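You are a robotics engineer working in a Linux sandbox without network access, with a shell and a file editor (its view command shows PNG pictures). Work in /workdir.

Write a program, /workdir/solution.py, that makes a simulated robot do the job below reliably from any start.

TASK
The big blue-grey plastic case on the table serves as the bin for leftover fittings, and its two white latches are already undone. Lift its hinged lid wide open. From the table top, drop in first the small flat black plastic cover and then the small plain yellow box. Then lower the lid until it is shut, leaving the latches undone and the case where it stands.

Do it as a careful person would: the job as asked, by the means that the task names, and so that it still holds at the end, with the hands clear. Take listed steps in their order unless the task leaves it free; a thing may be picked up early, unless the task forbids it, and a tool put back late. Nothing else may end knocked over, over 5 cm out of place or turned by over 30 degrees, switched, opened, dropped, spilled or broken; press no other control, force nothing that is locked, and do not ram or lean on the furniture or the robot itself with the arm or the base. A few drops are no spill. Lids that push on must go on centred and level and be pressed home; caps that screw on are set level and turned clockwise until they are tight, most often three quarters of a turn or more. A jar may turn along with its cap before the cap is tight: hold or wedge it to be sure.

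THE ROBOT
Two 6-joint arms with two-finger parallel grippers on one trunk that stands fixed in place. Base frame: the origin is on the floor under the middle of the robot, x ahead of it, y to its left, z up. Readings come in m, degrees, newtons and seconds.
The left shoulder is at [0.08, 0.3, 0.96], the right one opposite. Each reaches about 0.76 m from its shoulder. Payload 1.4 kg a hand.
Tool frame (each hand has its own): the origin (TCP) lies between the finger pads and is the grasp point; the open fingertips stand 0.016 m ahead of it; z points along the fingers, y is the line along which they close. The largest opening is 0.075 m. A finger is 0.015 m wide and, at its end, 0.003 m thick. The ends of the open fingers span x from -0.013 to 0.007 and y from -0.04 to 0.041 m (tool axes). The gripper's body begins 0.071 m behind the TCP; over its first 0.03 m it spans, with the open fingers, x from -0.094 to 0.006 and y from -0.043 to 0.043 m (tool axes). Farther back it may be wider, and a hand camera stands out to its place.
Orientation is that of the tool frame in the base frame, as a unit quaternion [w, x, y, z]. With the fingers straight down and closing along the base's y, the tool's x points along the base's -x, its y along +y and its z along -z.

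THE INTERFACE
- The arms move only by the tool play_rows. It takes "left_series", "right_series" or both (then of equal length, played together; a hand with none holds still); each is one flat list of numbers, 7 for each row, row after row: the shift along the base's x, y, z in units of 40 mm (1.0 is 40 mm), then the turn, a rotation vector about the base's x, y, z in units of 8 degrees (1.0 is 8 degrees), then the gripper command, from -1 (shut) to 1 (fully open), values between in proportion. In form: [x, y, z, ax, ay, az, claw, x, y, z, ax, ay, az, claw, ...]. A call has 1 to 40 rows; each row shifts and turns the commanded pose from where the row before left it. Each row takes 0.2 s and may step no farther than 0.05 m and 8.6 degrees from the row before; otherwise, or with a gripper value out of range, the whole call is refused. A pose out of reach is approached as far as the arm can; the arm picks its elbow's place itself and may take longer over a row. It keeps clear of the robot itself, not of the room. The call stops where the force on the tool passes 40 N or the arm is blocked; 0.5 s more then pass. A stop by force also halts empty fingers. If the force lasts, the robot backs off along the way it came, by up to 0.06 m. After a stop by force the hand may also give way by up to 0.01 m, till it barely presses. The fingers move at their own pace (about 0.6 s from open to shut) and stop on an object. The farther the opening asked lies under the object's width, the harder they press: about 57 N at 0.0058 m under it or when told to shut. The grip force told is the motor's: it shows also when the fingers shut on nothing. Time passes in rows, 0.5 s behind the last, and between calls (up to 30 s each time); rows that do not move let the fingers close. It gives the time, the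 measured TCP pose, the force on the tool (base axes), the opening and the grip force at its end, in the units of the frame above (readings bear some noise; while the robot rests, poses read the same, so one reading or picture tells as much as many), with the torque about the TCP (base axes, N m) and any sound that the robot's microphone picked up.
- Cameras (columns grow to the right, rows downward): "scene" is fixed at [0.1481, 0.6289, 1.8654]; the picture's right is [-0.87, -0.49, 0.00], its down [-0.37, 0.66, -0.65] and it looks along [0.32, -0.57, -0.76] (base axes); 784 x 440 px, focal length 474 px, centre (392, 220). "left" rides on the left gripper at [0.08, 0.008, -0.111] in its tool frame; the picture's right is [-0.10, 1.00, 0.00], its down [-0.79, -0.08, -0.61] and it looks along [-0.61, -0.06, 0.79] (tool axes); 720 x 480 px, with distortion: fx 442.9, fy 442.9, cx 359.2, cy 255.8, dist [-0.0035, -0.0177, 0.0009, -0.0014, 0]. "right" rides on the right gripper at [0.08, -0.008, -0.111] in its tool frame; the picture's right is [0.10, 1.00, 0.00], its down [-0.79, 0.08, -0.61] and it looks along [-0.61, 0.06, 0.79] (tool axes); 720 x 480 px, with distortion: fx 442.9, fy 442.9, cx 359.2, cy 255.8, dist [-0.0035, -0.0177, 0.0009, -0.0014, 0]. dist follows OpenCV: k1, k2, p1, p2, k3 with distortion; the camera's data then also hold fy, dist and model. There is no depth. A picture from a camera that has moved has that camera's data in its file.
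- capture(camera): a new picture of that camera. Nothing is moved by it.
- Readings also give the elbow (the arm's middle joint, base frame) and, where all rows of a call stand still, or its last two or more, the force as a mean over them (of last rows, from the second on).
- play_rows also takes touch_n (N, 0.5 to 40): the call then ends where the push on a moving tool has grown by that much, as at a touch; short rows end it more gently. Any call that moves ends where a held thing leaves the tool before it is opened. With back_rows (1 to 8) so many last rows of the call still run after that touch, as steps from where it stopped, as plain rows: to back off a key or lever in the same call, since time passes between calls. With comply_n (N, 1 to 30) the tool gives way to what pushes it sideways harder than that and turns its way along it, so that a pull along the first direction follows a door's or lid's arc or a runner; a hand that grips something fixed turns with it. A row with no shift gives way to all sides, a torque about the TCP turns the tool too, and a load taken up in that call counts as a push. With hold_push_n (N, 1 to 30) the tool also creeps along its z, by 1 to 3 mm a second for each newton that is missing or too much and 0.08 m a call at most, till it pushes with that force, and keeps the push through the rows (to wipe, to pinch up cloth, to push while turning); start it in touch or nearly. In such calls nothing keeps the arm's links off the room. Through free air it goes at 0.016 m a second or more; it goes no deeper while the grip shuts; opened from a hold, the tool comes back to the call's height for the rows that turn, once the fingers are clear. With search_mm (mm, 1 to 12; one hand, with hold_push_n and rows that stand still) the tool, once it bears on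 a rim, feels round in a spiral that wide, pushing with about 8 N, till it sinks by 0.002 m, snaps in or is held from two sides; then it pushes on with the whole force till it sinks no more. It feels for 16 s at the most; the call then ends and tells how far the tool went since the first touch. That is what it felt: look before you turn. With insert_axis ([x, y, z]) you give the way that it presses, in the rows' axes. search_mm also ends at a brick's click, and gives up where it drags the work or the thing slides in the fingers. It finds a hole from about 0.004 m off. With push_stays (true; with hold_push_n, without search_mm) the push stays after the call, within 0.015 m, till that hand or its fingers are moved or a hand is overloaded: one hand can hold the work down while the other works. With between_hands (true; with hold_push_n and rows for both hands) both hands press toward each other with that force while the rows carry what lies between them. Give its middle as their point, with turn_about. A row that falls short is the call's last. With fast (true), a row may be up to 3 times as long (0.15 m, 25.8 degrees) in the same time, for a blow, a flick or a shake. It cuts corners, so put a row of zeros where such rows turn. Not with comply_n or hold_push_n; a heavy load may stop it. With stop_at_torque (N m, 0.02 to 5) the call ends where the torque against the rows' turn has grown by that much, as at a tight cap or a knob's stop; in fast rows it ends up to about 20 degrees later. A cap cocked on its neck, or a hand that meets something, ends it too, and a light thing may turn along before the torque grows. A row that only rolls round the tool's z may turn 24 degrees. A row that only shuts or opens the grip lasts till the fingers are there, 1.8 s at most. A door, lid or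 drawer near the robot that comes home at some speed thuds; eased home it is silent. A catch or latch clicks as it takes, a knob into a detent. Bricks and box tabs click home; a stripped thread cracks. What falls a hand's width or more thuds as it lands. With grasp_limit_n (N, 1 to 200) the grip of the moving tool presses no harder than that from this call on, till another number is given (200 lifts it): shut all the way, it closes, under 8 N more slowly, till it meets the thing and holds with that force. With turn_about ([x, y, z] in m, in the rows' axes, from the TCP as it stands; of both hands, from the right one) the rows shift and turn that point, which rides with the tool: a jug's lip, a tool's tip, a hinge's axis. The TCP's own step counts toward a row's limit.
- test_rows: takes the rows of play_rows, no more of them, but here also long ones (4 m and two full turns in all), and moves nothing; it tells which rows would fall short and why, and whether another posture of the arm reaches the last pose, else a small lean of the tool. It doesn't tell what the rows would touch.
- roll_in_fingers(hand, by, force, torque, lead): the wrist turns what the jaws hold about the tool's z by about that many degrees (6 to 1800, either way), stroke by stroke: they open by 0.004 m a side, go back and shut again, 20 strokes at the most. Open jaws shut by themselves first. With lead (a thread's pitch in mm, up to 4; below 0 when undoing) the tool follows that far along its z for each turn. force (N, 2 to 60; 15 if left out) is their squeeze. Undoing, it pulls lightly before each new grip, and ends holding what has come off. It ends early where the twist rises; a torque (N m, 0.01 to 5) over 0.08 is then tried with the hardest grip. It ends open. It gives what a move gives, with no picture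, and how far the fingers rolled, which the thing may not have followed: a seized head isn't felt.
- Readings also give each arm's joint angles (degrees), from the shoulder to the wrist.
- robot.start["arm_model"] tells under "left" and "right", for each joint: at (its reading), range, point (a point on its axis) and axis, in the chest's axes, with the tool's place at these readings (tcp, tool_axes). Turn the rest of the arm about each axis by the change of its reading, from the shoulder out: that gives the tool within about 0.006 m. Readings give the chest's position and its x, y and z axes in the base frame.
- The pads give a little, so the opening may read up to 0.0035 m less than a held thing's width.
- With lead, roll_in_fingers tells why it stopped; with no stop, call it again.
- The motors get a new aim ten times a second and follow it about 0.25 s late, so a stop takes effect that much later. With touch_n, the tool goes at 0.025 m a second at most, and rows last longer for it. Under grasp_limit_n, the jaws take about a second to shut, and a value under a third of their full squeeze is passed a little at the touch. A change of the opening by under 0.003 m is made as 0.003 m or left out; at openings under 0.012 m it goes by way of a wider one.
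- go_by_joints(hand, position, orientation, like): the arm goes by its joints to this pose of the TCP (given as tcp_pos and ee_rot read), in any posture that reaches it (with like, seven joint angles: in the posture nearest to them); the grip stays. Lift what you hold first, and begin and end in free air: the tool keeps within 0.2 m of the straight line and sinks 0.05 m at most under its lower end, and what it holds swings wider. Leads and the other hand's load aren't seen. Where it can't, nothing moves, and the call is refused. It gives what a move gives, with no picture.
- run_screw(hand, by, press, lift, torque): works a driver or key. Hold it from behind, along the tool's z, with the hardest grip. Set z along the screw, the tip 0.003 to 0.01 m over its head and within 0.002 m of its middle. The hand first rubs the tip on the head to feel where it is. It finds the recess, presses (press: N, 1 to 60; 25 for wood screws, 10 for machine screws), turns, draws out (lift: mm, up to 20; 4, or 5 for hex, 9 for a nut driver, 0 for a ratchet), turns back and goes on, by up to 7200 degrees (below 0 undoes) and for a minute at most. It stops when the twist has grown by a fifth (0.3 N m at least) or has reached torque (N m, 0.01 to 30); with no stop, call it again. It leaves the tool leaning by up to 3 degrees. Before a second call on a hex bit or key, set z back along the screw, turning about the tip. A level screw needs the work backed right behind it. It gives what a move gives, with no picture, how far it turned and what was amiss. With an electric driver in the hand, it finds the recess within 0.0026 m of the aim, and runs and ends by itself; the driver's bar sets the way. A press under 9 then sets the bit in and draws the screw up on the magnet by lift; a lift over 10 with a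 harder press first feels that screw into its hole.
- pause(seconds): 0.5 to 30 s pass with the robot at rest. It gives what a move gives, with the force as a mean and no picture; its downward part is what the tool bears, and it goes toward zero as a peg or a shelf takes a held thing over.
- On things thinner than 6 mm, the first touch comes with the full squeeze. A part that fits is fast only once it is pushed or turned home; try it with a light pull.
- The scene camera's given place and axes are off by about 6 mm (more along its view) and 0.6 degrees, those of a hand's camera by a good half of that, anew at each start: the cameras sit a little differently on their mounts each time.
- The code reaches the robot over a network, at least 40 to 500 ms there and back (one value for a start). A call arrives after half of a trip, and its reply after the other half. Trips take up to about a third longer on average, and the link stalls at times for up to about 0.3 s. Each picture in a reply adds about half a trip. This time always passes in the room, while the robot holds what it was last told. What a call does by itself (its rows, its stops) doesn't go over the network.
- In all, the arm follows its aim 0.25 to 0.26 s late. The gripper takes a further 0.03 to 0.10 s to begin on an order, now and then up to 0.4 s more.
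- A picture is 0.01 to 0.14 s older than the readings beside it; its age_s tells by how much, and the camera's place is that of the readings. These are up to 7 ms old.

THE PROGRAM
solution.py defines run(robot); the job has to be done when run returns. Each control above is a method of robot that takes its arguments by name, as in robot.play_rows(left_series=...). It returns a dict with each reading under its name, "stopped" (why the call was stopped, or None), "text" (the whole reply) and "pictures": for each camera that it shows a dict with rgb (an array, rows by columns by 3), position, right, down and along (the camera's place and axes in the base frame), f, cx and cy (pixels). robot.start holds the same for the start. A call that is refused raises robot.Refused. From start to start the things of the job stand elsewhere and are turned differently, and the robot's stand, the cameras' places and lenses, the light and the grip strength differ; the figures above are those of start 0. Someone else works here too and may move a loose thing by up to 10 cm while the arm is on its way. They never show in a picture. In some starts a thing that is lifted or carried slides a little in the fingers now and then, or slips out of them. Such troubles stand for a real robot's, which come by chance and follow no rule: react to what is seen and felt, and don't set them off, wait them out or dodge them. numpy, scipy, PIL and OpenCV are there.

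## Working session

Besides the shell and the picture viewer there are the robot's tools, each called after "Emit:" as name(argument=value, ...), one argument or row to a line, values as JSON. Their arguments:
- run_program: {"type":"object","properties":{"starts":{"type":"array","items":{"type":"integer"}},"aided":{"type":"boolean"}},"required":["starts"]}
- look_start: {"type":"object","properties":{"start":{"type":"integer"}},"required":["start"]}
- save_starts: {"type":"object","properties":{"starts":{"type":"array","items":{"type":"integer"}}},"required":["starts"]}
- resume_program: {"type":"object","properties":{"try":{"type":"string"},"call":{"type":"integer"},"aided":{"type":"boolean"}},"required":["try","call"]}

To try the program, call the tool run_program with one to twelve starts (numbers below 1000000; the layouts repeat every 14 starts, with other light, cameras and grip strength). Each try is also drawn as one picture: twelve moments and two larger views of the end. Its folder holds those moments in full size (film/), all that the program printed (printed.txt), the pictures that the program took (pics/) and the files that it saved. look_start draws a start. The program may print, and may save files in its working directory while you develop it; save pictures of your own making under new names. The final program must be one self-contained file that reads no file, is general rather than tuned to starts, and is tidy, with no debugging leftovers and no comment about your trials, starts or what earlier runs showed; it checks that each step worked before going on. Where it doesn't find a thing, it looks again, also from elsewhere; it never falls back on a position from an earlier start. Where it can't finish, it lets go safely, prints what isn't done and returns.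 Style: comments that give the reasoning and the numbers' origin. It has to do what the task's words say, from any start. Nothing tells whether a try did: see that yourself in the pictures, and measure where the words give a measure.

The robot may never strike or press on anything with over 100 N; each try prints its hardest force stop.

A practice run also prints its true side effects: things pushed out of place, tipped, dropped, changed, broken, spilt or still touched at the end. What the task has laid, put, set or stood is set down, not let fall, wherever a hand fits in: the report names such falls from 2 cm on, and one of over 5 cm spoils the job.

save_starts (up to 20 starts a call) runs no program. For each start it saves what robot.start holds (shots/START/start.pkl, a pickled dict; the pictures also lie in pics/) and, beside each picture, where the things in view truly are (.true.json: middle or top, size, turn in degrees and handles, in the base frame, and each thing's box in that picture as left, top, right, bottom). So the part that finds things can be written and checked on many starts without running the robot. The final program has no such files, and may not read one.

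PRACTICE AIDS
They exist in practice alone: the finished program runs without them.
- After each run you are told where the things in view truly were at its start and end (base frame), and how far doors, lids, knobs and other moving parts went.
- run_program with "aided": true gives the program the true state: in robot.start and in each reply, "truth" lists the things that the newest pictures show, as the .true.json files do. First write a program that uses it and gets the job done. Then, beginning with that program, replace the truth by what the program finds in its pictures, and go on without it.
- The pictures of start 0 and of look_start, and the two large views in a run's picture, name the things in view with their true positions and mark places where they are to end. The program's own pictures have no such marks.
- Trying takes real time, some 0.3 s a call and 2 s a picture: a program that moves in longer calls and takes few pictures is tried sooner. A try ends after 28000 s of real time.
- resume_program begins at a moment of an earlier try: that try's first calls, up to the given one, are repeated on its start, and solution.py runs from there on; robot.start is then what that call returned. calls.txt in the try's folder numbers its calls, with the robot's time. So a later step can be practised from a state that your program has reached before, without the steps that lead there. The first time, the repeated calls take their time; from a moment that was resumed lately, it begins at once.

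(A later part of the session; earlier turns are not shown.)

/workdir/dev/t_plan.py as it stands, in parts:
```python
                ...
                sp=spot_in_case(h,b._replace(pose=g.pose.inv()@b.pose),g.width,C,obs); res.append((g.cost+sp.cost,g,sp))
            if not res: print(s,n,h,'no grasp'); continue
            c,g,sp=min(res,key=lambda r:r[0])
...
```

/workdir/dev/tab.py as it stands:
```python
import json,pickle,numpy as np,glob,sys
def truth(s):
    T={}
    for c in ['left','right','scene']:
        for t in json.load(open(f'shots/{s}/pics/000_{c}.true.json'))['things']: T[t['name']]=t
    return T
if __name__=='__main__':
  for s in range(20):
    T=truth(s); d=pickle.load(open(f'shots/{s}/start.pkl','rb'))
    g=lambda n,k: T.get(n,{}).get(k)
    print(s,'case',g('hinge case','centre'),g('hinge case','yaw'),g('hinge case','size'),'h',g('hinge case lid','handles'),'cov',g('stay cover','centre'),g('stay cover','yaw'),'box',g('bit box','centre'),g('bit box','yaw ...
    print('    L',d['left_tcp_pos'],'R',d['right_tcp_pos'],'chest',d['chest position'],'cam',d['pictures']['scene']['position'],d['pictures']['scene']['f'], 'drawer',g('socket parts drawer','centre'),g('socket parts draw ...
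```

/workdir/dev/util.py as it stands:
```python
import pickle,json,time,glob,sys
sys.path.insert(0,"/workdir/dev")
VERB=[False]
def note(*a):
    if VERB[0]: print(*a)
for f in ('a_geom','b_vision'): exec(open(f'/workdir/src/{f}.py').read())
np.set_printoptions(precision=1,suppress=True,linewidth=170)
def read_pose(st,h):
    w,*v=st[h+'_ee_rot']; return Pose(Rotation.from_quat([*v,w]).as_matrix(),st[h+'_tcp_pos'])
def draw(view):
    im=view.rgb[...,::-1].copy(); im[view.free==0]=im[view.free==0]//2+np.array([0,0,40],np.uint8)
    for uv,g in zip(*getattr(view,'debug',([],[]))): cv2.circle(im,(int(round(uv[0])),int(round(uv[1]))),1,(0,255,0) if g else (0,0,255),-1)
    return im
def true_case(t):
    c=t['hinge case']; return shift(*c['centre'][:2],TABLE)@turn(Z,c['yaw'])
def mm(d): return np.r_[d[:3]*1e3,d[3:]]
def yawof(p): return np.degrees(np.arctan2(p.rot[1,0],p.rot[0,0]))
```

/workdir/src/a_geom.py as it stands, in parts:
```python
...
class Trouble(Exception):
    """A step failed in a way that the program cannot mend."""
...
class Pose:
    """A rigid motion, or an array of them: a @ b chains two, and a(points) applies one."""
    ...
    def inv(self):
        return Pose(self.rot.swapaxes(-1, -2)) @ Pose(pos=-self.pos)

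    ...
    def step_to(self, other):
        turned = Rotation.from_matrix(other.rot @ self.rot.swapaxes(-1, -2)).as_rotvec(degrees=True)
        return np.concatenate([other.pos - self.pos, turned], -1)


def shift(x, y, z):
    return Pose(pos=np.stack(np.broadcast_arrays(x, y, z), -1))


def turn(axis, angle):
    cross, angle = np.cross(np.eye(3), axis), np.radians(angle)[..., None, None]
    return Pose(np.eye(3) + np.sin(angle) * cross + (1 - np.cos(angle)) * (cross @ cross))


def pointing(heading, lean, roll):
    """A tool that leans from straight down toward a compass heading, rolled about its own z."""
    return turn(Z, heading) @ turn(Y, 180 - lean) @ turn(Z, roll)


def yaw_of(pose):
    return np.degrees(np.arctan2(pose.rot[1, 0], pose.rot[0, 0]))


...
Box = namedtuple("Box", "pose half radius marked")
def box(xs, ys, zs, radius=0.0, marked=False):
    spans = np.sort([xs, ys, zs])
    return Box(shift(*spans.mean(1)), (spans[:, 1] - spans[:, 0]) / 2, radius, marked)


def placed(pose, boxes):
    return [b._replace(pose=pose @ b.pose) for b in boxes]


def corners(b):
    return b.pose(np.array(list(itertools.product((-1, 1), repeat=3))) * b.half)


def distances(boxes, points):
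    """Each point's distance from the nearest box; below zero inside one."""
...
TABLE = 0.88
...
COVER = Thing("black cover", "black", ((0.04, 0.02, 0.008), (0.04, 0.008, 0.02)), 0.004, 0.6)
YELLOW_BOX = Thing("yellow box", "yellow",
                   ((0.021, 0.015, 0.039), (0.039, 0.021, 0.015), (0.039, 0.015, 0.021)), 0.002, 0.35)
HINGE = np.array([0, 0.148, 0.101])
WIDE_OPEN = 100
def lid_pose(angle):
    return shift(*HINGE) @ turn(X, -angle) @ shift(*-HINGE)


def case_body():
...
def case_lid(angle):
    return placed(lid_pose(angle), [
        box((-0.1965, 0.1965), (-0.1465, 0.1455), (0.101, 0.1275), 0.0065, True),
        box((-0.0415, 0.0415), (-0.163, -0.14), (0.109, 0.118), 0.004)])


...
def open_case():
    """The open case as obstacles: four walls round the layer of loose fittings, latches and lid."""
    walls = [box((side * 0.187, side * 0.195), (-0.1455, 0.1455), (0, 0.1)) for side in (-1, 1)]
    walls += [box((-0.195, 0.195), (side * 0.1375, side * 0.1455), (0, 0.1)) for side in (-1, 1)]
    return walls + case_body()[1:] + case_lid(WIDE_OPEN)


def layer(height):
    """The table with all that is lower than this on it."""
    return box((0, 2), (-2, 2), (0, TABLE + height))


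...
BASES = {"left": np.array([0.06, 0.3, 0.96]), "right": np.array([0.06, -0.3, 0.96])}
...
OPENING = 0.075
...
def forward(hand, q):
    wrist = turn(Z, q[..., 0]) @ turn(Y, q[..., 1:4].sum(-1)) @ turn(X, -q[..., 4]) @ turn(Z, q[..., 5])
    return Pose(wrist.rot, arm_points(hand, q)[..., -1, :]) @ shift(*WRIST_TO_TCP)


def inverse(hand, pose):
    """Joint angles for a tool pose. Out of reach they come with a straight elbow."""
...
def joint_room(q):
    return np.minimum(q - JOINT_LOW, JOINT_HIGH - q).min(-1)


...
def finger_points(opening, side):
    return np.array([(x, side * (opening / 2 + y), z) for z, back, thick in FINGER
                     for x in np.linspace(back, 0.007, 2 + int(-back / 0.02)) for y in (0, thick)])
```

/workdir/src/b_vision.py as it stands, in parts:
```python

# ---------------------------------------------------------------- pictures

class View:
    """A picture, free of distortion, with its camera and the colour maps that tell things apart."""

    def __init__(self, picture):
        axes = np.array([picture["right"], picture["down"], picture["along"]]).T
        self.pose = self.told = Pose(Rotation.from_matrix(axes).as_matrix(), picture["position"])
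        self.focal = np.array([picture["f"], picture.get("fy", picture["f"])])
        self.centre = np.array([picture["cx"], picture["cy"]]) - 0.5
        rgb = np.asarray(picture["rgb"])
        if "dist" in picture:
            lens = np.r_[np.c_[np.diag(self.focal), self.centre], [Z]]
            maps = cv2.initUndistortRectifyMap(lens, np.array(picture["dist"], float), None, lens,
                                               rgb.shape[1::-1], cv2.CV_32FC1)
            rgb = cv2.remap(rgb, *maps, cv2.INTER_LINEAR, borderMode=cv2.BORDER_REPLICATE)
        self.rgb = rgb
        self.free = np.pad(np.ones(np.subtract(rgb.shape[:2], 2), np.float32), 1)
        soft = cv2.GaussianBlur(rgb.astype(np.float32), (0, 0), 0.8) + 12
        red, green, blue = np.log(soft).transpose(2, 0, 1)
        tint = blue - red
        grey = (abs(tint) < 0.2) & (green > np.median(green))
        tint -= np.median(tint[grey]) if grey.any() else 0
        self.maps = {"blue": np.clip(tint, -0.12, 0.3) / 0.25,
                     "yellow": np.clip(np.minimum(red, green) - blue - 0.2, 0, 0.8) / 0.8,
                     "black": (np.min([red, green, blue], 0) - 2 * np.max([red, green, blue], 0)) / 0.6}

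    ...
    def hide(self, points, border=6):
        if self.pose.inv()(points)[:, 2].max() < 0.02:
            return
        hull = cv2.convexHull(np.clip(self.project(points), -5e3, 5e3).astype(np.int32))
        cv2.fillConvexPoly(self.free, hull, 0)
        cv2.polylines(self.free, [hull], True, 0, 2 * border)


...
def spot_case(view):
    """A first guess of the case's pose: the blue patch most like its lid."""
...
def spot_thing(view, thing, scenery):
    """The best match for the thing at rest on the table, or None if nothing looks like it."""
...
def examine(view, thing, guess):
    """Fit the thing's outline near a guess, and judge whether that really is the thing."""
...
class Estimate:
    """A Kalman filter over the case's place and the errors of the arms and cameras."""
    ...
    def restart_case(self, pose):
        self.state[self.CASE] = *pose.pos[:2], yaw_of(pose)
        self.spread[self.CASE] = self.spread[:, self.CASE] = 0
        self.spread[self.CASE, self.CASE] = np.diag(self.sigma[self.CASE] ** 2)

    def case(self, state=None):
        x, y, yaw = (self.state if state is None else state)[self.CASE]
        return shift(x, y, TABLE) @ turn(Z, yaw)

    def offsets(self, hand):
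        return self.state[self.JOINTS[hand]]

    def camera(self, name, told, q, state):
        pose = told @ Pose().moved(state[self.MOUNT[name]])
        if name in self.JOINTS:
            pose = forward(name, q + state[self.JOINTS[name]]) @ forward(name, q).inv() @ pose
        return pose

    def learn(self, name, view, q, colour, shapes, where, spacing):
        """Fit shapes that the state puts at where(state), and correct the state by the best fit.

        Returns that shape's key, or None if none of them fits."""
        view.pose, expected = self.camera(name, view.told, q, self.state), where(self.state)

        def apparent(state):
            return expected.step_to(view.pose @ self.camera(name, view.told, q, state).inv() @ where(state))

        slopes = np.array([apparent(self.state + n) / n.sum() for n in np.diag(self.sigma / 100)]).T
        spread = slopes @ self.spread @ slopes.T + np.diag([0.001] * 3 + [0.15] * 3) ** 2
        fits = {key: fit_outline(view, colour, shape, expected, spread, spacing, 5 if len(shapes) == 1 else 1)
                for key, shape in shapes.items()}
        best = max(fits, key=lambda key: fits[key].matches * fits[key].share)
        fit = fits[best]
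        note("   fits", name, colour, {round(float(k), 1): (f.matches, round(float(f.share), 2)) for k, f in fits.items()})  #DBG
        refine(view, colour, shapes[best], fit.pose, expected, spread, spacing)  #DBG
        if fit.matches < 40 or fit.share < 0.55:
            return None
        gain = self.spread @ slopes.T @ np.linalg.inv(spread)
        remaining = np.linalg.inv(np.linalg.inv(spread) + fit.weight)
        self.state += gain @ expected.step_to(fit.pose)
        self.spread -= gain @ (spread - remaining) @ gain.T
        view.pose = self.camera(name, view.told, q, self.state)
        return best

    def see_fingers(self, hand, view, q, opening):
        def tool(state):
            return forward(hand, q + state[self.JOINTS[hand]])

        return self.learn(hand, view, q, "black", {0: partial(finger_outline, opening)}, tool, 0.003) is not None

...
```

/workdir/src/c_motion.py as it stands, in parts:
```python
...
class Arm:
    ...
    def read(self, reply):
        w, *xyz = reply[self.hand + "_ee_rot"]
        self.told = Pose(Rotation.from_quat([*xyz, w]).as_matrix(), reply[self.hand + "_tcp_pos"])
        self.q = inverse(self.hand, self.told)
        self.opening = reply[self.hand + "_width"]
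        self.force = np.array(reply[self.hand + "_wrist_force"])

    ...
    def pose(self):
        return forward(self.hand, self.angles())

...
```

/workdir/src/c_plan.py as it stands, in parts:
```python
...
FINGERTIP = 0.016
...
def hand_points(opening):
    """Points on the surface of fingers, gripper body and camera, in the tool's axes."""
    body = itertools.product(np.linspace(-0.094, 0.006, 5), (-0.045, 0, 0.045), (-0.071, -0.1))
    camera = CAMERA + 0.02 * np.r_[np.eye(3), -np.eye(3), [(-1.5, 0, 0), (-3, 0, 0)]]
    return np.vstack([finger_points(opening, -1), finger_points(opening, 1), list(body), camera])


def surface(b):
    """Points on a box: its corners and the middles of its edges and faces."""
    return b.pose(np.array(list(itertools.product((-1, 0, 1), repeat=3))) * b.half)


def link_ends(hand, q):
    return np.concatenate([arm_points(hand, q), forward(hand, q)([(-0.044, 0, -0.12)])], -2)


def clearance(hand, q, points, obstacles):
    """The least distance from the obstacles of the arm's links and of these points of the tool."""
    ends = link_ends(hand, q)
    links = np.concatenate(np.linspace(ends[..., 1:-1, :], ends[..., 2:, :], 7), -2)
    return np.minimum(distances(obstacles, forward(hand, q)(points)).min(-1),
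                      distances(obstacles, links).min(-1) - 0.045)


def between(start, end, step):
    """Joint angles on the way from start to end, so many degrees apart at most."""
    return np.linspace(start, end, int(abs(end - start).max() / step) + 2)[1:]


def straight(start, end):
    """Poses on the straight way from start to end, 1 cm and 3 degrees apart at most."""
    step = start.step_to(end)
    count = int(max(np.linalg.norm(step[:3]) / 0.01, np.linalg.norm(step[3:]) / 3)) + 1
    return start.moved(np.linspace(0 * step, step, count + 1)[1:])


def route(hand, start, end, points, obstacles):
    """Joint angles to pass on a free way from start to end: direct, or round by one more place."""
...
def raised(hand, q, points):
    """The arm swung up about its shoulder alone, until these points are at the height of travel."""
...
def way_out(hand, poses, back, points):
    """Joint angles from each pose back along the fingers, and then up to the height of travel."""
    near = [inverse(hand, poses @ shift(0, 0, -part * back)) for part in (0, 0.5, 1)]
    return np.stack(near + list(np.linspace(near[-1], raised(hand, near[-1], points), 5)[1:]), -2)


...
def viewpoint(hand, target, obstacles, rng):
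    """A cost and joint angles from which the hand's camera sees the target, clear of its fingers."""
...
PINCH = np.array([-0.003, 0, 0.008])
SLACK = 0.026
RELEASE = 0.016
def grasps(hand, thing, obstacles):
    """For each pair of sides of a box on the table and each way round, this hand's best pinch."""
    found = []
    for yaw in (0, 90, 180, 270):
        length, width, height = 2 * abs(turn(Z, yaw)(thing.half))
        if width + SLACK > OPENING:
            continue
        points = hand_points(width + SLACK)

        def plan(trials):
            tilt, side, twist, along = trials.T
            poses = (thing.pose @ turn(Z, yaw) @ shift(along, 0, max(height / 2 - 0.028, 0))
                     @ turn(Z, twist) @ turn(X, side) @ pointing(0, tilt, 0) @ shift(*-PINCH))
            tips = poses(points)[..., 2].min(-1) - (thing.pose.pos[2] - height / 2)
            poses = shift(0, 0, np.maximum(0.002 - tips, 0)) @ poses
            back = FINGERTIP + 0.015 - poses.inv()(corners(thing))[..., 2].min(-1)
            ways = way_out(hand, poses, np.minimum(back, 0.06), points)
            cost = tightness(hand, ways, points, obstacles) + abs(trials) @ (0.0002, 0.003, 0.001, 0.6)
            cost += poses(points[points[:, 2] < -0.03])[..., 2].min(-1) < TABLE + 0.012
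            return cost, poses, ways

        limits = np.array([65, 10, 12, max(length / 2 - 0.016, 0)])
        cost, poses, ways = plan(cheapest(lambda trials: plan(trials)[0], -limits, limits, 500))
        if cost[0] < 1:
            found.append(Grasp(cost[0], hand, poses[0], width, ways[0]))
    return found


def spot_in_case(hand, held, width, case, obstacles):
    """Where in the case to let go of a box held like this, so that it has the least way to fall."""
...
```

```bash
cd /workdir && sed -i 's/limits = np.array(\[65, 10, 12,/limits = np.array([65, 10, TW,/' src/c_plan.py && cat > dev/t_plan2.py <<'E'
exec(open('/workdir/dev/util.py').read()); exec(open('/workdir/src/c_plan.py').read())
from tab import truth
TW=int(sys.argv[1]); rng=np.random.default_rng(1); n=bad=0; costs=[]
for k in range(140):
    s=k%14; T=truth(s); C=true_case(T); obs=placed(C,open_case())
    B={n:Box(shift(*T[n]['centre'])@turn(Z,T[n]['yaw']),np.array(T[n]['size'])/2,0,True) for n in('stay cover','bit box')}
    b0=b=B['stay cover']; cy=C.pos[1]
    while k>=14:
        a=rng.uniform(0,7); r=rng.uniform(.03,.1); b=b0._replace(pose=shift(r*np.cos(a),r*np.sin(a),0)@b0.pose@turn(Z,rng.uniform(-20,20)))
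        c=corners(b)
        if c[:,0].min()>C.pos[0]-.22 and c[:,1].min()>cy-.33 and distances(obs+[B['bit box']],surface(b)).min()>.02: break
    G=[g for h in BASES for g in grasps(h,b,obs+[B['bit box']])]
    n+=1; rel=C.inv()@b.pose
    if not G: bad+=1; print(k,s,'none',rel.pos[:2]*100,round(yaw_of(rel)%180),'dist',round(np.linalg.norm((b.pose.pos-BASES['right'])[:2]),2)); continue
    costs.append(min(g.cost for g in G))
    if k<14: print(s,[(g.hand[0],round(g.cost*1e3)) for g in G])
print(n,bad,np.percentile(costs,[50,75,90,100])*1e3)
E
(python3 dev/t_plan2.py 12 > /tmp/a.txt & python3 dev/t_plan2.py 35 > /tmp/b.txt; wait); cat /tmp/a.txt; grep -E "none|^5 |^140" /tmp/b.txt
```

```text
0 [('l', 33), ('l', 10), ('r', 1)]
1 [('l', 55), ('l', 41), ('r', 2), ('r', 19)]
2 [('l', 9), ('l', 5), ('r', 1)]
3 [('l', 9), ('r', 35), ('r', 2)]
4 [('l', 34), ('l', 27), ('r', 1)]
5 5 none [ 12.2 -24.5] 180 dist 0.51
6 [('l', 9), ('r', 7)]
7 [('l', 53), ('r', 31), ('r', 13)]
8 [('l', 18), ('l', 19), ('r', 3)]
9 [('l', 38), ('l', 26), ('r', 6)]
10 [('l', 14), ('r', 17), ('r', 4)]
11 [('l', 10), ('l', 6), ('r', 1)]
12 [('l', 7), ('r', 1), ('r', 33)]
13 [('r', 3)]
33 5 none [ 16.  -23.8] 9 dist 0.54
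48 6 none [ 12.3 -23.4] 1 dist 0.54
75 5 none [ 15.4 -21.8] 10 dist 0.55
108 10 none [ 10.2 -22.6] 4 dist 0.55
117 5 none [ 17.7 -21. ] 9 dist 0.58
140 6 [ 7.  24.9 43.  68.2]
5 5 none [ 12.2 -24.5] 180 dist 0.51
33 5 none [ 16.  -23.8] 9 dist 0.54
48 6 none [ 12.3 -23.4] 1 dist 0.54
75 5 none [ 15.4 -21.8] 10 dist 0.55
117 5 none [ 17.7 -21. ] 9 dist 0.58
140 5 [ 7.9 24.9 37.  74.7]
```

```bash
cd /workdir && cat > dev/t_plan3.py <<'E'
exec(open('/workdir/dev/util.py').read()); exec(open('/workdir/src/c_plan.py').read())
from tab import truth
T=truth(5); C=true_case(T); obs=placed(C,open_case())
B={n:Box(shift(*T[n]['centre'])@turn(Z,T[n]['yaw']),np.array(T[n]['size'])/2,0,True) for n in('stay cover','bit box')}
thing=B['stay cover']; obs+=[B['bit box']]; hand='right'
rng=np.random.default_rng(0)
for yaw in (0,180):
 for slack in (.026,.016):
  for tw in (0,12,24,35):
   for sd in (6,12):
    points=hand_points(.04/np.cos(np.radians(tw))+slack)
    tilt,side,twist,along,back=rng.uniform([-65,-sd,-tw,-.028,.03],[65,sd,tw,.028,.09],(2500,5)).T
    poses=thing.pose@turn(Z,yaw)@shift(along,0,0)@turn(Z,twist)@turn(X,side)@pointing(0,tilt,0)@shift(*-PINCH)
    tips=poses(points)[...,2].min(-1)-TABLE; poses=shift(0,0,np.maximum(.002-tips,0))@poses
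    ways=way_out(hand,poses,back,points); ok=(joint_room(ways).min(-1)>0)&(poses(points[points[:,2]<-.03])[...,2].min(-1)>TABLE+.012)
    if not ok.any(): print(yaw,slack,tw,sd,'unreach'); continue
    fr=np.full(len(ok),-1.); fr[ok]=clearance(hand,ways[ok],points,obs).min(-1); i=fr.argmax()
    print(yaw,slack,tw,sd,ok.sum(),round(fr[i]*1e3,1),np.r_[tilt[i],side[i],twist[i],along[i]*1e3,back[i]*1e3],ways[i,0].round())
E
python3 dev/t_plan3.py
```

```text
0 0.026 0 6 623 1.1 [42.2  1.9  0.  -7.5 85. ] [ 24.  34.  71.  46. -32.  46.]
0 0.026 0 12 608 2.6 [ 13.1   7.6   0.  -24.2  89.6] [16. 45. 45. 76. -4. 46.]
0 0.026 12 6 615 3.4 [ 46.1   2.1  11.8 -20.3  89.6] [ 24.  26.  85.  30. -28.  33.]
0 0.026 12 12 585 4.0 [ 43.8   2.6  11.5 -21.   49.7] [ 24.  27.  83.  34. -26.  34.]
0 0.026 24 6 524 4.4 [ 37.5   5.4  15.  -23.8  59.4] [ 21.  28.  79.  39. -17.  33.]
0 0.026 24 12 568 5.1 [ 42.6   3.4  17.5 -19.2  31.8] [ 22.  26.  84.  32. -20.  29.]
0 0.026 35 6 505 13.9 [ 48.4  -3.1  31.8 -26.   45.9] [ 23.  22.  94.  18. -18.  12.]
0 0.026 35 12 553 10.6 [ 43.5  -7.1  30.5 -26.7  43.3] [ 24.  25.  85.  30. -21.  13.]
0 0.016 0 6 600 2.0 [ 22.2  -1.4   0.  -22.3  62.9] [ 20.  47.  43.  77. -18.  48.]
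0 0.016 0 12 583 1.5 [ 26.9  -1.5   0.  -18.3  61.6] [ 21.  44.  49.  71. -22.  48.]
0 0.016 12 6 577 1.9 [ 41.    2.2   8.5 -12.5  85.6] [ 23.  30.  76.  40. -26.  37.]
0 0.016 12 12 597 2.3 [ 50.7  11.7   7.3 -12.5  40.8] [ 23.  23.  93.  18. -28.  40.]
0 0.016 24 6 565 8.4 [ 49.8  -1.8  17.2 -27.3  41.6] [ 26.  24.  90.  23. -30.  26.]
0 0.016 24 12 542 7.7 [ 50.2  10.6  23.3 -23.2  55.4] [ 20.  20.  99.  12. -14.  26.]
0 0.016 35 6 513 13.6 [ 48.9   5.9  34.4 -22.6  48.1] [19. 20. 97. 14. -7. 14.]
0 0.016 35 12 539 13.5 [ 46.6   1.8  32.8 -26.9  37.6] [ 21.  22.  94.  19. -12.  14.]
180 0.026 0 6 unreach
180 0.026 0 12 unreach
180 0.026 12 6 30 -0.7 [-23.6   0.8  -9.9  27.9  41.2] [  30.   40.   62.   70.  -22. -112.]
180 0.026 12 12 28 3.1 [-28.8   8.7  -8.6  19.4  84.6] [  31.   46.   54.   77.  -30. -113.]
180 0.026 24 6 103 1.3 [-27.8   5.1 -10.2  23.7  79.1] [  31.   43.   58.   74.  -28. -111.]
180 0.026 24 12 91 0.5 [-21.8  -7.5 -15.1  27.1  63.3] [  29.   36.   68.   63.  -19. -107.]
180 0.026 35 6 111 -0.6 [-20.4  -5.6 -23.6  26.1  76.3] [ 29.  42.  57.  73. -19. -98.]
180 0.026 35 12 123 0.9 [  0.5 -10.7 -28.3 -25.6  58.9] [  17.   50.   37.   83.    3. -105.]
180 0.016 0 6 unreach
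180 0.016 0 12 unreach
180 0.016 12 6 26 1.2 [-26.8   1.7  -9.7  20.6  81.7] [  30.   41.   62.   69.  -26. -113.]
180 0.016 12 12 24 0.2 [-27.4  -9.5  -9.1  16.7  46.9] [  28.   32.   77.   51.  -22. -114.]
180 0.016 24 6 99 -0.1 [ -6.6  -5.1 -18.1  20.7  63.7] [  23.   43.   51.   79.   -5. -108.]
180 0.016 24 12 113 0.6 [-28.  -10.  -20.5  21.3  72.9] [  30.   37.   68.   60.  -26. -100.]
180 0.016 35 6 84 0.2 [-11.   -5.3 -21.7  15.4  76.4] [  25.   44.   51.   78.   -9. -104.]
180 0.016 35 12 97 0.5 [-23.  -11.7 -13.5  15.   89.5] [  27.   33.   73.   55.  -18. -110.]
```

```bash
cd /workdir && sed -i 's/limits = np.array(\[65, 10, TW,/limits = np.array([65, 10, 12,/' src/c_plan.py && rm src/c_motion.py && cat > src/d_arm.py <<'E'


# ---------------------------------------------------------------- moving

class Stopped(Trouble):
    """A move ended before its last row."""


class Arm:
    def __init__(self, robot, estimate, hand):
        self.robot, self.estimate, self.hand = robot, estimate, hand
        self.read(robot.start)
        self.aim = self.told
        self.grip = OPENING

    def read(self, reply):
        w, *xyz = reply[self.hand + "_ee_rot"]
        self.told = Pose(Rotation.from_quat([*xyz, w]).as_matrix(), reply[self.hand + "_tcp_pos"])
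        self.q = inverse(self.hand, self.told)
        self.opening = reply[self.hand + "_width"]
        self.force = np.array(reply[self.hand + "_wrist_force"])  #DBG

    def angles(self):
        """The true joint angles, as far as they are known."""
        return self.q + self.estimate.offsets(self.hand)

    def pose(self):
        return forward(self.hand, self.angles())

    def play(self, aims, pace=0.045, **options):
        """Send the motors through these joint readings, at `pace` metres a row at the most."""
        rows = []
        for q in aims:
            step = self.aim.step_to(forward(self.hand, q))
            self.aim = self.aim.moved(step)
            count = int(max(np.linalg.norm(step[:3]) / pace, np.linalg.norm(step[3:]) / min(8, 400 * pace))) + 1
            rows += [[*step[:3] / count / 0.04, *step[3:] / count / 8, 2 * self.grip / OPENING - 1]] * count
        for first in range(0, len(rows), 40):
            series = np.ravel(rows[first:first + 40]).tolist()
            reply = self.robot.play_rows(**{self.hand + "_series": series}, **options)
            q0 = self.q  #DBG
            self.read(reply)
            if first + 40 >= len(rows): LAG.append((self.hand, q0, [np.array(a) for a in aims], self.q, self.force, self.grip))  #DBG
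            if reply["stopped"] or "out of reach" in reply["text"]:
                note("STOP", reply["text"])  #DBG
                self.aim = self.told
                raise Stopped(f"the {self.hand} arm was stopped: {reply['stopped'] or 'out of reach'}")

    def set_grip(self, opening, **options):
        self.grip = np.clip(opening, 0, OPENING)
        self.play([inverse(self.hand, self.aim)] * 3, **options)

    def follow(self, path, **options):
        """Move through these true joint angles."""
        if joint_room(np.array(path)).min() < -4:
            raise Trouble(f"the {self.hand} arm cannot reach where it has to")
        self.play(np.array(path) - self.estimate.offsets(self.hand), **options)

    def swing(self, stops, step=5, **options):
        """Move from each of these joint angles to the next with all joints in step."""
        stops = [self.angles(), *stops]
        self.follow(np.concatenate([between(a, b, step) for a, b in zip(stops, stops[1:])]), **options)

    def slide(self, goal, **options):
        """Move the tool along a straight line."""
        self.follow(inverse(self.hand, straight(self.pose(), goal)), **options)

    def settle(self, goal, tolerance=0.0015):
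        """Friction leaves each joint short of its aim: ask for what is missing on top."""
        for _ in range(4):
            if np.linalg.norm(self.pose().pos - goal.pos) < tolerance:
                break
            self.play([inverse(self.hand, self.aim) + inverse(self.hand, goal) - self.angles()], pace=0.01)
            note("   settle", mm(goal.step_to(self.pose())), self.force)  #DBG
E
cat > src/e_job.py <<'E'


# ---------------------------------------------------------------- the job

def hook(angle, out=0.0):
    tip = lid_pose(angle)((-0.015, -0.153 - out, 0.109))
    return Pose(pos=tip) @ pointing(85, 76, 90) @ shift(0.001, OPENING / 2, -FINGERTIP)


def cage(angle, out=0.0):
    return lid_pose(angle) @ shift(-0.1665 - out, -0.072, 0.114) @ pointing(5, 90, 90)


def arc(start, end):
    return np.linspace(start, end, int(abs(end - start) / 2) + 2)[1:]


HANDOVER = 24
PARKED = {"left": shift(0.2, 0.42, 1.12) @ pointing(10, 45, 0),
          "right": shift(0.2, -0.42, 1.12) @ pointing(-10, 45, 0)}
SQUEEZE = 12


class Job:
    def __init__(self, robot):
        self.robot, self.estimate = robot, Estimate()
        self.arms = {hand: Arm(robot, self.estimate, hand) for hand in BASES}
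        self.left, self.right = self.arms["left"], self.arms["right"]
        self.case = self.estimate.case
        self.lid = 0
        self.calibrated = {"scene"}
        self.on_table, self.in_case = {}, []
        self.rng = np.random.default_rng(0)

    # ---- seeing

    def picture(self, name):
        """A new view from this camera, with the robot's own parts masked."""
        reply = self.robot.capture(camera=name)
        truths(reply)  #DBG
        for arm in self.arms.values():
            arm.read(reply)
        own = self.arms.get(name)
        view = View(reply["pictures"][name], name, own and own.q)
        if name not in self.calibrated and self.estimate.see_fingers(view, own.opening):
            self.calibrated.add(name)
        self.estimate.correct(view)
        for arm in self.arms.values():
            for part in arm_parts(arm.hand, arm.angles(), arm.opening, arm is own):
                view.hide(part)
        keep(self, view, reply)  #DBG
        return view

    def look(self, name, lid_angles=None):
        """A new view, and which of these lid angles it shows: None if it doesn't show the case."""
        view = self.picture(name)
        before = name != "scene" and self.case().inv() @ self.arms[name].pose()  #DBG
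        angle = self.estimate.see_case(view, [self.lid] if lid_angles is None else lid_angles)
        note("LOOK", len(SHOTS), name, "seen", angle, "true", lidnow(), before and mm(before.step_to(self.case().inv() @ self.arms[name].pose()))); save(view)  #DBG
        return view, angle

    def sees_case(self, name):
        return self.look(name)[1] is not None

    # ---- getting about

    def scenery(self):
        return placed(self.case(), open_case() if self.lid > 90 else case_body() + case_lid(self.lid))

    def go(self, arm, goal, load=(), **options):
        """Swing to these joint angles, above all that may stand on the table and clear of the case."""
        points = np.vstack([hand_points(arm.opening), *load])
        arm.swing(route(arm.hand, arm.angles(), goal, points, self.scenery() + [layer(0.1)]), **options)

    def go_by_case(self, arm, pose):
        self.go(arm, inverse(arm.hand, self.case() @ pose))

    def park(self, arm):
        if np.linalg.norm(arm.pose().pos - PARKED[arm.hand].pos) > 0.05:
            self.go(arm, inverse(arm.hand, PARKED[arm.hand]))

    def take_turn(self, hand):
        """One arm works over the table at a time."""
        self.park(self.left if hand == "right" else self.right)
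        return self.arms[hand]

    def start(self):
        for arm in self.arms.values():
            arm.slide(shift(0, 0, 0.1) @ arm.pose())
            arm.swing([inverse(arm.hand, PARKED[arm.hand])])

    def find_case(self):
        view = self.picture("scene")
        self.estimate.restart_case(spot_case(view))
        if self.estimate.see_case(view, [0]) is None:
            raise Trouble("the case is not to be seen")

    # ---- the lid

    def hook_angle(self):
        _, v, z = (self.case().inv() @ self.right.pose())((0, -OPENING / 2, FINGERTIP)) - HINGE
        return np.degrees(np.arctan2(z, -v)) - 1.5

    def lead(self, arm, hold, start, end, pace):
        arm.follow(inverse(arm.hand, self.case() @ hold(arc(start, end))), pace=pace)
        note("lead", arm.hand, hold.__name__, round(start, 1), round(end, 1), mm((self.case() @ hold(end)).step_to(arm.pose())), arm.force, "hook", round(self.hook_angle(), 1))  #DBG

    def lift_by_tab(self, below, target):
        """Put the right hand's lower finger under the tab, and lift the lid to the target angle."""
        self.right.slide(self.case() @ hook(below), pace=0.01)
        self.right.settle(self.case() @ hook(below))
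        asked = below
        while (missing := target - self.hook_angle()) > 1:
            if asked - self.hook_angle() > 25:
                raise Trouble("the lid does not give way")
            step = min(missing, 8)
            self.lead(self.right, hook, asked, asked + step, 0.01)
            asked += step
        return asked

    def open_lid(self):
        left, right = self.left, self.right
        self.go_by_case(right, shift(0.03, -0.42, 0.19) @ pointing(80, 25, 0))
        self.look("right")
        self.go_by_case(left, shift(-0.26, -0.05, 0.22) @ pointing(0, 40, 0))
        self.look("left")
        self.go_by_case(left, cage(HANDOVER, 0.08))
        self.look("left")
        self.go_by_case(right, hook(8, 0.09))
        right.slide(self.case() @ hook(1, 0.075))
        self.look("right")
        right.slide(self.case() @ hook(-1, 0.032))
        self.look("right")
        asked = self.lift_by_tab(-2.1, HANDOVER)
        angle = self.hook_angle()
        _, self.lid = self.look("left", [0, angle - 6, angle - 3, angle, angle + 3])
        left.slide(self.case() @ cage(angle), pace=0.015)
        left.set_grip(0.042)
        self.lead(left, cage, angle, angle + 10, 0.01)
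        self.lead(right, hook, asked, angle - 4, 0.01)
        right.slide(self.case() @ hook(angle - 4, 0.08))
        self.lead(left, cage, angle + 10, WIDE_OPEN - 1, 0.015)
        left.set_grip(OPENING)
        left.slide(self.case() @ cage(WIDE_OPEN - 1, 0.09))
        self.lid = WIDE_OPEN
        self.estimate.loosen_case()
        self.park(left)
        self.park(right)
        self.look("scene", [0, 50, 70, 85, 92, 96, 100])

    def shut_lid(self):
        left, right = self.left, self.right
        self.park(right)
        left.grip = right.grip = OPENING
        self.go_by_case(left, shift(-0.26, -0.05, 0.22) @ pointing(0, 40, 0))
        self.look("left")
        self.go_by_case(left, cage(WIDE_OPEN - 1, 0.08))
        self.look("left", [92, 96, 100])
        left.slide(self.case() @ cage(WIDE_OPEN - 1), pace=0.015)
        left.set_grip(0.042)
        self.lead(left, cage, WIDE_OPEN - 1, HANDOVER + 2, 0.015)
        left.set_grip(OPENING)
        self.lid = HANDOVER - 5
        self.estimate.loosen_case()
        self.go_by_case(right, hook(self.lid, 0.11))
        _, self.lid = self.look("right", np.arange(12, 28, 2))
        right.slide(self.case() @ hook(self.lid - 3, 0.04))
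        _, self.lid = self.look("right", self.lid + np.arange(-2, 3))
        asked = self.lift_by_tab(self.lid - 3, HANDOVER + 2)
        left.slide(self.case() @ cage(HANDOVER + 2, 0.09))
        self.lead(right, hook, asked, 10, 0.01)
        self.lead(right, hook, 10, -2.1, 0.005)
        right.slide(self.case() @ hook(-1.5, 0.04))
        self.lid = 0
        self.look("right", [0, 1, 2, 3, 5, 8, 12, 18, 25])
        right.slide(self.case() @ hook(8, 0.09))
        self.park(left)
        self.park(right)

    # ---- the two things

    def look_at(self, target):
        """A view of this point from whichever hand sees it best."""
        options = {hand: viewpoint(hand, target, self.scenery(), self.rng) for hand in BASES}
        hand = min(options, key=lambda hand: options[hand][0])
        if options[hand][0] == np.inf:
            return None
        arm = self.take_turn(hand)
        arm.grip = OPENING
        self.go(arm, options[hand][1])
        return self.look(hand)[0]

    def find(self, thing, near):
        """The thing as a box on the table; the search begins near this point."""
        places = [near] + [self.case()((u, v, 0.02)) for u, v in SEARCH]
        visited = []
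        while places and len(visited) < 24:
            place = places.pop(0)
            if any(np.linalg.norm(place - other) < 0.03 for other in visited):
                continue
            visited.append(place)
            view = self.look_at(place)
            seen = view and spot_thing(view, thing, self.scenery())
            note("FIND", thing.name, place * 1e3, seen and (seen.sure, thing_error(self, thing, seen.box))); save(view)  #DBG
            if seen and seen.sure:
                return seen.box
            if seen:
                places.insert(0, seen.box.pose.pos)
        return None

    def choose_grasp(self, thing):
        """The grasp that is easiest, counting also how well that hand can then put the thing in."""
        resting = self.on_table[thing]
        others = [b for other, b in self.on_table.items() if other != thing]
        plans = []
        for hand in BASES:
            for grasp in grasps(hand, resting, self.scenery() + others):
                held = resting._replace(pose=grasp.pose.inv() @ resting.pose)
                spot = spot_in_case(hand, held, grasp.width, self.case(), self.scenery() + self.in_case)
                note("   plan", hand, round(grasp.cost * 1e3), round(spot.cost * 1e3), grasp.way[0], spot.way[0])  #DBG
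                if spot.cost < 1 and hand == FORCE.get(thing.colour, hand):  #DBG
                    plans.append((grasp.cost + spot.cost, grasp, held, spot))
        return min(plans, key=lambda plan: plan[0])[1:] if plans else None

    def pick(self, thing, grasp):
        """Close on the thing; False if it is no longer there or the fingers miss it."""
        arm, resting = self.take_turn(grasp.hand), self.on_table[thing]
        arm.grip = grasp.width + SLACK
        self.go(arm, grasp.way[-1])
        arm.swing(grasp.way[-2:1:-1], 3)
        view, _ = self.look(arm.hand)
        seen = examine(view, thing, resting)
        moved = resting.pose.step_to(seen.box.pose)
        note("PRE", seen.sure, mm(moved), thing_error(self, thing, seen.box)); save(view)  #DBG
        if seen.sure and np.linalg.norm(moved[:3]) < 0.015 and abs(moved[5]) < 12:
            goal = seen.box.pose @ resting.pose.inv() @ grasp.pose
            arm.slide(goal @ shift(0, 0, -0.025), pace=0.015)
            arm.slide(goal @ shift(0, 0, -0.008), pace=0.01)
            arm.settle(goal @ shift(0, 0, -0.008), 0.002)
            arm.settle(goal)
            self.picture(arm.hand)  #DBG
            arm.set_grip(0, grasp_limit_n=SQUEEZE)
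            note("GRIP", arm.opening, grasp.width, arm.force)  #DBG
            if abs(arm.opening - grasp.width) < 0.007:
                return True
            arm.set_grip(grasp.width + SLACK)
        arm.swing(grasp.way[1:], 3)
        return False

    def stow(self, thing):
        near = self.case()((0.03, -0.29, 0.02))
        if thing in self.on_table:
            near = self.on_table[thing].pose.pos
        for _ in range(8):
            self.on_table[thing] = self.find(thing, near)
            if self.on_table[thing] is None:
                raise Trouble(f"the {thing.name} is not to be found")
            near = self.on_table[thing].pose.pos
            plan = self.choose_grasp(thing)
            if plan is None:
                raise Trouble("no grasp")
            grasp, held, spot = plan
            if not self.pick(thing, grasp):
                continue
            arm = self.arms[grasp.hand]
            try:
                arm.swing(grasp.way[1:], 3, pace=0.025)
                self.picture(arm.hand)  #DBG
                self.go(arm, spot.way[-1], [surface(held)], step=3, pace=0.025)
                arm.swing(spot.way[-2::-1], 2, pace=0.015)
            except Stopped:
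                note("SLIP", arm.opening, self.case().inv()(arm.pose().pos) * 1e3)  #DBG
                near = arm.pose().pos * (1, 1, 0) + (TABLE + 0.02) * Z
                arm.set_grip(OPENING)
                arm.swing([raised(arm.hand, arm.angles(), hand_points(OPENING))])
                continue
            self.picture(arm.hand); note("PUT", self.case().inv()(spot.middle) * 1e3, mm(forward(arm.hand, spot.way[0]).step_to(arm.pose())), arm.opening, arm.force, true_in_case(thing))  #DBG
            arm.set_grip(grasp.width + RELEASE)
            arm.swing(spot.way[1:], 3, pace=0.025)
            self.look_at(spot.middle); note("LIES", true_in_case(thing))  #DBG
            del self.on_table[thing]
            self.in_case.append(Box(Pose(pos=spot.middle * (1, 1, 0) + TABLE * Z), np.array([0.035, 0.035, 0.04]), 0, False))
            return
        raise Trouble(f"the {thing.name} would not stay in the fingers")


SEARCH = [(0.03, -0.29), (-0.05, -0.23), (0.15, -0.25), (-0.03, -0.38), (-0.15, -0.28), (0.27, -0.2)]


def run(robot):
    job = Job(robot)
    try:
        job.start()
        job.find_case()
        job.open_lid()
        job.on_table[YELLOW_BOX] = job.find(YELLOW_BOX, job.case()((0, -0.25, 0.02)))
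        job.stow(COVER)
        job.stow(YELLOW_BOX)
        job.shut_lid()
    finally:
        dump()  #DBG
E
python3 - <<'E'
s=open('src/b_vision.py').read()
s=s.replace('''    def __init__(self, picture):
''','''    def __init__(self, picture, name, q):
        self.name, self.q = name, q
''')
a=s.index('    def camera(self'); b=s.index('    def learn(')
s=s[:a]+'''    def loosen_case(self):
        """Working the lid may have nudged the case."""
        self.spread[self.CASE, self.CASE] += np.diag([0.003, 0.003, 0.8]) ** 2

    def camera(self, view, state):
        pose = view.told @ Pose().moved(state[self.MOUNT[view.name]])
        if view.name in self.JOINTS:
            true = forward(view.name, view.q + state[self.JOINTS[view.name]])
            pose = true @ forward(view.name, view.q).inv() @ pose
        return pose

    def correct(self, view):
        view.pose = self.camera(view, self.state)

'''+s[b:]
s=s.replace("def learn(self, name, view, q, colour,","def learn(self, view, colour,")
s=s.replace('''        view.pose, expected = self.camera(name, view.told, q, self.state), where(self.state)
''','''        self.correct(view)
        expected = where(self.state)
''')
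s=s.replace("self.camera(name, view.told, q, state)","self.camera(view, state)")
s=s.replace("        view.pose = self.camera(name, view.told, q, self.state)\n","        self.correct(view)\n")
s=s.replace('note("   fits", name,','note("   fits", view.name,')
a=s.index('    def see_fingers')
s=s[:a]+'''    def see_fingers(self, view, opening):
        def tool(state):
            return forward(view.name, view.q + state[self.JOINTS[view.name]])

        return self.learn(view, "black", {opening: partial(finger_outline, opening)}, tool, 0.003) is not None

    def see_case(self, view, lid_angles):
        if view.name in self.JOINTS:
            self.spread[self.JOINTS[view.name], self.JOINTS[view.name]] += 0.2**2 * np.eye(6)
        self.spread[self.CASE, self.CASE] += np.diag([0.0005, 0.0005, 0.1]) ** 2
        spacing = 7 * np.linalg.norm(self.case().pos - view.pose.pos) / view.focal[0]
        shapes = {angle: partial(outline, case_body() + case_lid(angle)) for angle in lid_angles}
        return self.learn(view, "blue", shapes, self.case, spacing)
'''
open('src/b_vision.py','w').write(s)
s=open('src/c_plan.py').read()
s=s.replace('''def clearance(''','''def arm_parts(hand, q, opening, from_own_camera):
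    """Clouds of points whose convex hulls cover the arm in a picture."""
    tool = forward(hand, q)
    parts = [tool(finger_points(opening, side)) for side in (-1, 1)]
    if from_own_camera:
        return parts + [tool(corners(box((-0.09, 0.009), (-0.065, 0.065), (-0.085, -0.06))))]
    ends, ball = link_ends(hand, q), 0.05 * np.r_[np.eye(3), -np.eye(3)]
    return [tool(hand_points(opening))] + [np.r_[a + ball, b + ball] for a, b in zip(ends, ends[1:])]


def clearance(''')
open('src/c_plan.py','w').write(s)
E
cat > dev/devhooks.py <<'E'
import pickle, os, json
np.set_printoptions(precision=1,suppress=True,linewidth=170)
LAG=[]; SHOTS=[]; TRUTH={}
FORCE=json.load(open('/workdir/dev/force.json'))
_log=open('log.txt','w')
def note(*a): print(*a,file=_log,flush=True)
def mm(d): return np.r_[d[:3]*1e3,d[3:]]
def draw(view):
    im=view.rgb[...,::-1].copy(); im[view.free==0]=im[view.free==0]//4*3+np.array([0,0,20],np.uint8)
    dbg=getattr(view,'debug',([],[]))
    if getattr(view,'fits',None): dbg=max(view.fits,key=lambda f:f[0])[1]
    for uv,g in zip(*dbg): cv2.circle(im,(int(round(uv[0])),int(round(uv[1]))),1,(0,255,0) if g else (0,0,255),-1)
    return im
def save(view):
    if view is not None: cv2.imwrite(f'v{len(SHOTS):02d}{"t" if getattr(view,"fits",None) else ""}.jpg',draw(view))
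def truths(rep):
    for t in rep.get('truth') or []: TRUTH[t['name']]=t
def lidnow(): return TRUTH.get('hinge case lid',{}).get('now')
def keep(job,view,reply):
    pic=dict(reply['pictures'][view.name]); pic['rgb']=cv2.imencode('.png',np.asarray(pic['rgb']))[1]
    SHOTS.append(dict(pic=pic,name=view.name,q=view.q,state=job.estimate.state.copy(),spread=job.estimate.spread.copy(),lid=job.lid,
        arms={h:(a.q,a.opening) for h,a in job.arms.items()},truth=dict(TRUTH)))
    cv2.imwrite(f'v{len(SHOTS):02d}.jpg',np.asarray(view.rgb)[...,::-1])
def _true(thing):
    t=TRUTH.get({'black':'stay cover','yellow':'bit box'}[thing.colour]); c=TRUTH.get('hinge case')
    if t and c: return (shift(*c['centre'][:2],TABLE)@turn(Z,c['yaw'])).inv()@shift(*t['centre'])@turn(Z,t['yaw']),t
    return None,None
def thing_error(job,thing,b):
    p,t=_true(thing); r=job.case().inv()@b.pose
    return (str(b.half*1e3),str(r.pos*1e3),round(yaw_of(r)))+(() if p is None else ('err',str((r.pos-p.pos)*1e3),round((yaw_of(r)-yaw_of(p)+90)%180-90),t['tilt']))
def true_in_case(thing):
    p,t=_true(thing); return p and (str(p.pos*1e3),round(yaw_of(p)),t['tilt'],t['foot_top_z'])
def dump(): pickle.dump(dict(shots=SHOTS,lag=LAG),open('log.pkl','wb'))
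E
cat > dev/mk.sh <<'E'
# mk.sh [extra]: development build;  mk.sh final: the clean program
cd /workdir
S="src/a_geom.py src/b_vision.py src/c_plan.py src/d_arm.py src/e_job.py"
if [ "$1" = final ]; then cat $S | grep -v '#DBG$' > solution.py
else (cat $S dev/devhooks.py; [ -n "$1" ] && cat dev/$1.py) > solution.py; fi
python3 -c "import ast;ast.parse(open('solution.py').read())"
E
echo '{"black":"right"}' > dev/force.json; rm src/exp.py; bash dev/mk.sh; python3 -m pyflakes solution.py 2>&1 | head
```

```text
python3.13: No module named pyflakes
```

Emit:
run_program(
  starts=[10],
  aided=true,
)

```text
start 10: the program crashed; ended at 12 s after 5 calls; force stops 0; side effects: none; picture: runs/006_start10/film.png
truly, at the start (base frame, m): hinge case lid middle [0.57, 0.209, 0.994], turned to -0.0 degrees (shut 0.0, open 100.0); stay cover middle [0.481, -0.072, 0.888], turned 144.0 degrees; hinge case middle [0.57, 0.21, 0.93], turned -30.0 degrees; bit box middle [0.41, 0.04, 0.919], turned -180.0 degrees; hinge case left latch middle [0.384, 0.107, 0.952], turned to 80.0 degrees (shut 0.0, open 80.0); socket parts drawer middle [0.524, 0.207, 0.749], slid to 0.0 (shut 0.0, open 0.372); hinge case right latch middle [0.574, -0.003, 0.952], turned to 80.0 degrees (shut 0.0, open 80.0); pipe bender lever middle [0.532, 0.642, 0.945], turned to 0.0 degrees (shut 0.0, open 100.0); small wall unit middle [0.41, -0.63, 0.725], turned -90.0 degrees; last length of the pipe in the bender middle [0.58, 0.624, 0.92], turned to 0.0 degrees (shut 0.0, open 30.0); breakers drawer middle [0.524, 0.662, 0.749], slid to 0.0 (shut 0.0, open 0.372)
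truly, at the end (base frame, m): hinge case lid middle [0.57, 0.209, 0.994], turned to -0.0 degrees (shut 0.0, open 100.0); stay cover middle [0.481, -0.072, 0.888], turned 144.0 degrees; hinge case middle [0.57, 0.21, 0.93], turned -30.0 degrees; bit box middle [0.41, 0.04, 0.919], turned -180.0 degrees; hinge case left latch middle [0.384, 0.107, 0.952], turned to 80.0 degrees (shut 0.0, open 80.0); pipe bender lever middle [0.532, 0.642, 0.945], turned to 0.0 degrees (shut 0.0, open 100.0)
truly, parts that move: hinge case lid turns from 0 (shut) to 100 (open) degrees: -0 at the start, -0 to -0 on the way, -0 at the end; hinge case left latch turns from 0 (shut) to 80 (open) degrees: 80 at the start, 80 to 80 on the way, 80 at the end; socket parts drawer slides from 0 (shut) to 372 (open) mm: 0 at the start, 0 to 0 on the way, 0 at the end; hinge case right latch turns from 0 (shut) to 80 (open) degrees: 80 at the start, 80 to 80 on the way, 80 at the end; pipe bender lever turns from 0 (shut) to 100 (open) degrees: 0 at the start, 0 to 0 on the way, 0 at the end; last length of the pipe in the bender turns from 0 (shut) to 30 (open) degrees: 0 at the start, 0 to 0 on the way, 0 at the end; breakers drawer slides from 0 (shut) to 372 (open) mm: 0 at the start, 0 to 0 on the way, 0 at the end
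Traceback (most recent call last):
  File "solution.py", line 1081, in run
    job.find_case()
    ~~~~~~~~~~~~~^^
  File "solution.py", line 880, in find_case
    view = self.picture("scene")
  File "solution.py", line 829, in picture
    arm.read(reply)
    ~~~~~~~~^^^^^^^
  File "solution.py", line 730, in read
    w, *xyz = reply[self.hand + "_ee_rot"]
              ~~~~~^^^^^^^^^^^^^^^^^^^^^^^
KeyError: 'left_ee_rot'
```

```bash
cd /workdir && python3 - <<'E'
s=open('src/e_job.py').read()
s=s.replace('''        reply = self.robot.capture(camera=name)
        truths(reply)  #DBG
        for arm in self.arms.values():
            arm.read(reply)
''','''        at_rest = self.robot.pause(seconds=0.5)
        for arm in self.arms.values():
            arm.read(at_rest)
        reply = self.robot.capture(camera=name)
        truths(reply)  #DBG
''')
open('src/e_job.py','w').write(s)
E
bash dev/mk.sh; wc -l src/*
```

```text
  200 src/a_geom.py
  330 src/b_vision.py
  183 src/c_plan.py
   74 src/d_arm.py
  302 src/e_job.py
 1089 total
```

Emit:
run_program(
  starts=[10],
  aided=true,
)

```text
start 10: the program crashed; ended at 285 s after 127 calls; force stops 0; side effects: hinge case lid is still touched; picture: runs/007_start10/film.png
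truly, at the start (base frame, m): hinge case lid middle [0.57, 0.209, 0.994], turned to -0.0 degrees (shut 0.0, open 100.0); stay cover middle [0.481, -0.072, 0.888], turned 144.0 degrees; hinge case middle [0.57, 0.21, 0.93], turned -30.0 degrees; bit box middle [0.41, 0.04, 0.919], turned -180.0 degrees; hinge case left latch middle [0.384, 0.107, 0.952], turned to 80.0 degrees (shut 0.0, open 80.0); socket parts drawer middle [0.524, 0.207, 0.749], slid to 0.0 (shut 0.0, open 0.372); hinge case right latch middle [0.574, -0.003, 0.952], turned to 80.0 degrees (shut 0.0, open 80.0); pipe bender lever middle [0.532, 0.642, 0.945], turned to 0.0 degrees (shut 0.0, open 100.0); small wall unit middle [0.41, -0.63, 0.725], turned -90.0 degrees; last length of the pipe in the bender middle [0.58, 0.624, 0.92], turned to 0.0 degrees (shut 0.0, open 30.0); breakers drawer middle [0.524, 0.662, 0.749], slid to 0.0 (shut 0.0, open 0.372)
truly, at the end (base frame, m): hinge case lid middle [0.577, 0.222, 1.044], turned to 20.1 degrees (shut 0.0, open 100.0); stay cover middle [0.506, 0.282, 0.902], turned 150.0 degrees; hinge case middle [0.571, 0.211, 0.93], turned -30.0 degrees; bit box middle [0.635, 0.144, 0.909], turned 166.0 degrees; hinge case left latch middle [0.384, 0.108, 0.952], turned to 80.0 degrees (shut 0.0, open 80.0); cup hinge middle [0.42, 0.196, 0.895], turned -29.0 degrees; cup hinge middle [0.464, 0.274, 0.895], turned -29.0 degrees; hinge case right latch middle [0.575, -0.002, 0.952], turned to 80.0 degrees (shut 0.0, open 80.0); cup hinge middle [0.523, 0.135, 0.895], turned -32.0 degrees; cup hinge middle [0.568, 0.215, 0.895], turned -35.0 degrees; cup hinge middle [0.613, 0.292, 0.895], turned -24.0 degrees; hinge plate middle [0.636, 0.147,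 0.889], turned -38.0 degrees; hinge plate middle [0.673, 0.209, 0.889], turned -30.0 degrees; insulating tape middle [0.79, -0.01, 0.889], turned -90.0 degrees; pipe bender lever middle [0.532, 0.642, 0.945], turned to 0.0 degrees (shut 0.0, open 100.0); last length of the pipe in the bender middle [0.58, 0.624, 0.92], turned to 0.0 degrees (shut 0.0, open 30.0)
truly, parts that move: hinge case lid turns from 0 (shut) to 100 (open) degrees: -0 at the start, -0 to 97.7 on the way, 20.1 at the end; hinge case left latch turns from 0 (shut) to 80 (open) degrees: 80 at the start, 80 to 80 on the way, 80 at the end; socket parts drawer slides from 0 (shut) to 372 (open) mm: 0 at the start, 0 to 0 on the way, 0 at the end; hinge case right latch turns from 0 (shut) to 80 (open) degrees: 80 at the start, 80 to 80 on the way, 80 at the end; pipe bender lever turns from 0 (shut) to 100 (open) degrees: 0 at the start, 0 to 0 on the way, 0 at the end; last length of the pipe in the bender turns from 0 (shut) to 30 (open) degrees: 0 at the start, 0 to 0 on the way, 0 at the end; breakers drawer slides from 0 (shut) to 372 (open) mm: 0 at the start, 0 to 0 on the way, 0 at the end; pipe bender roller turns from 0 (shut) to 360 (open) degrees: 0 at the start, 0 to 0 on the way, 0 at the end
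Traceback (most recent call last):
  File "solution.py", line 1087, in run
    job.shut_lid()
    ~~~~~~~~~~~~^^
  File "solution.py", line 957, in shut_lid
    asked = self.lift_by_tab(self.lid - 3, HANDOVER + 2)
                             ~~~~~~~~~^~~
TypeError: unsupported operand type(s) for -: 'NoneType' and 'int'
```

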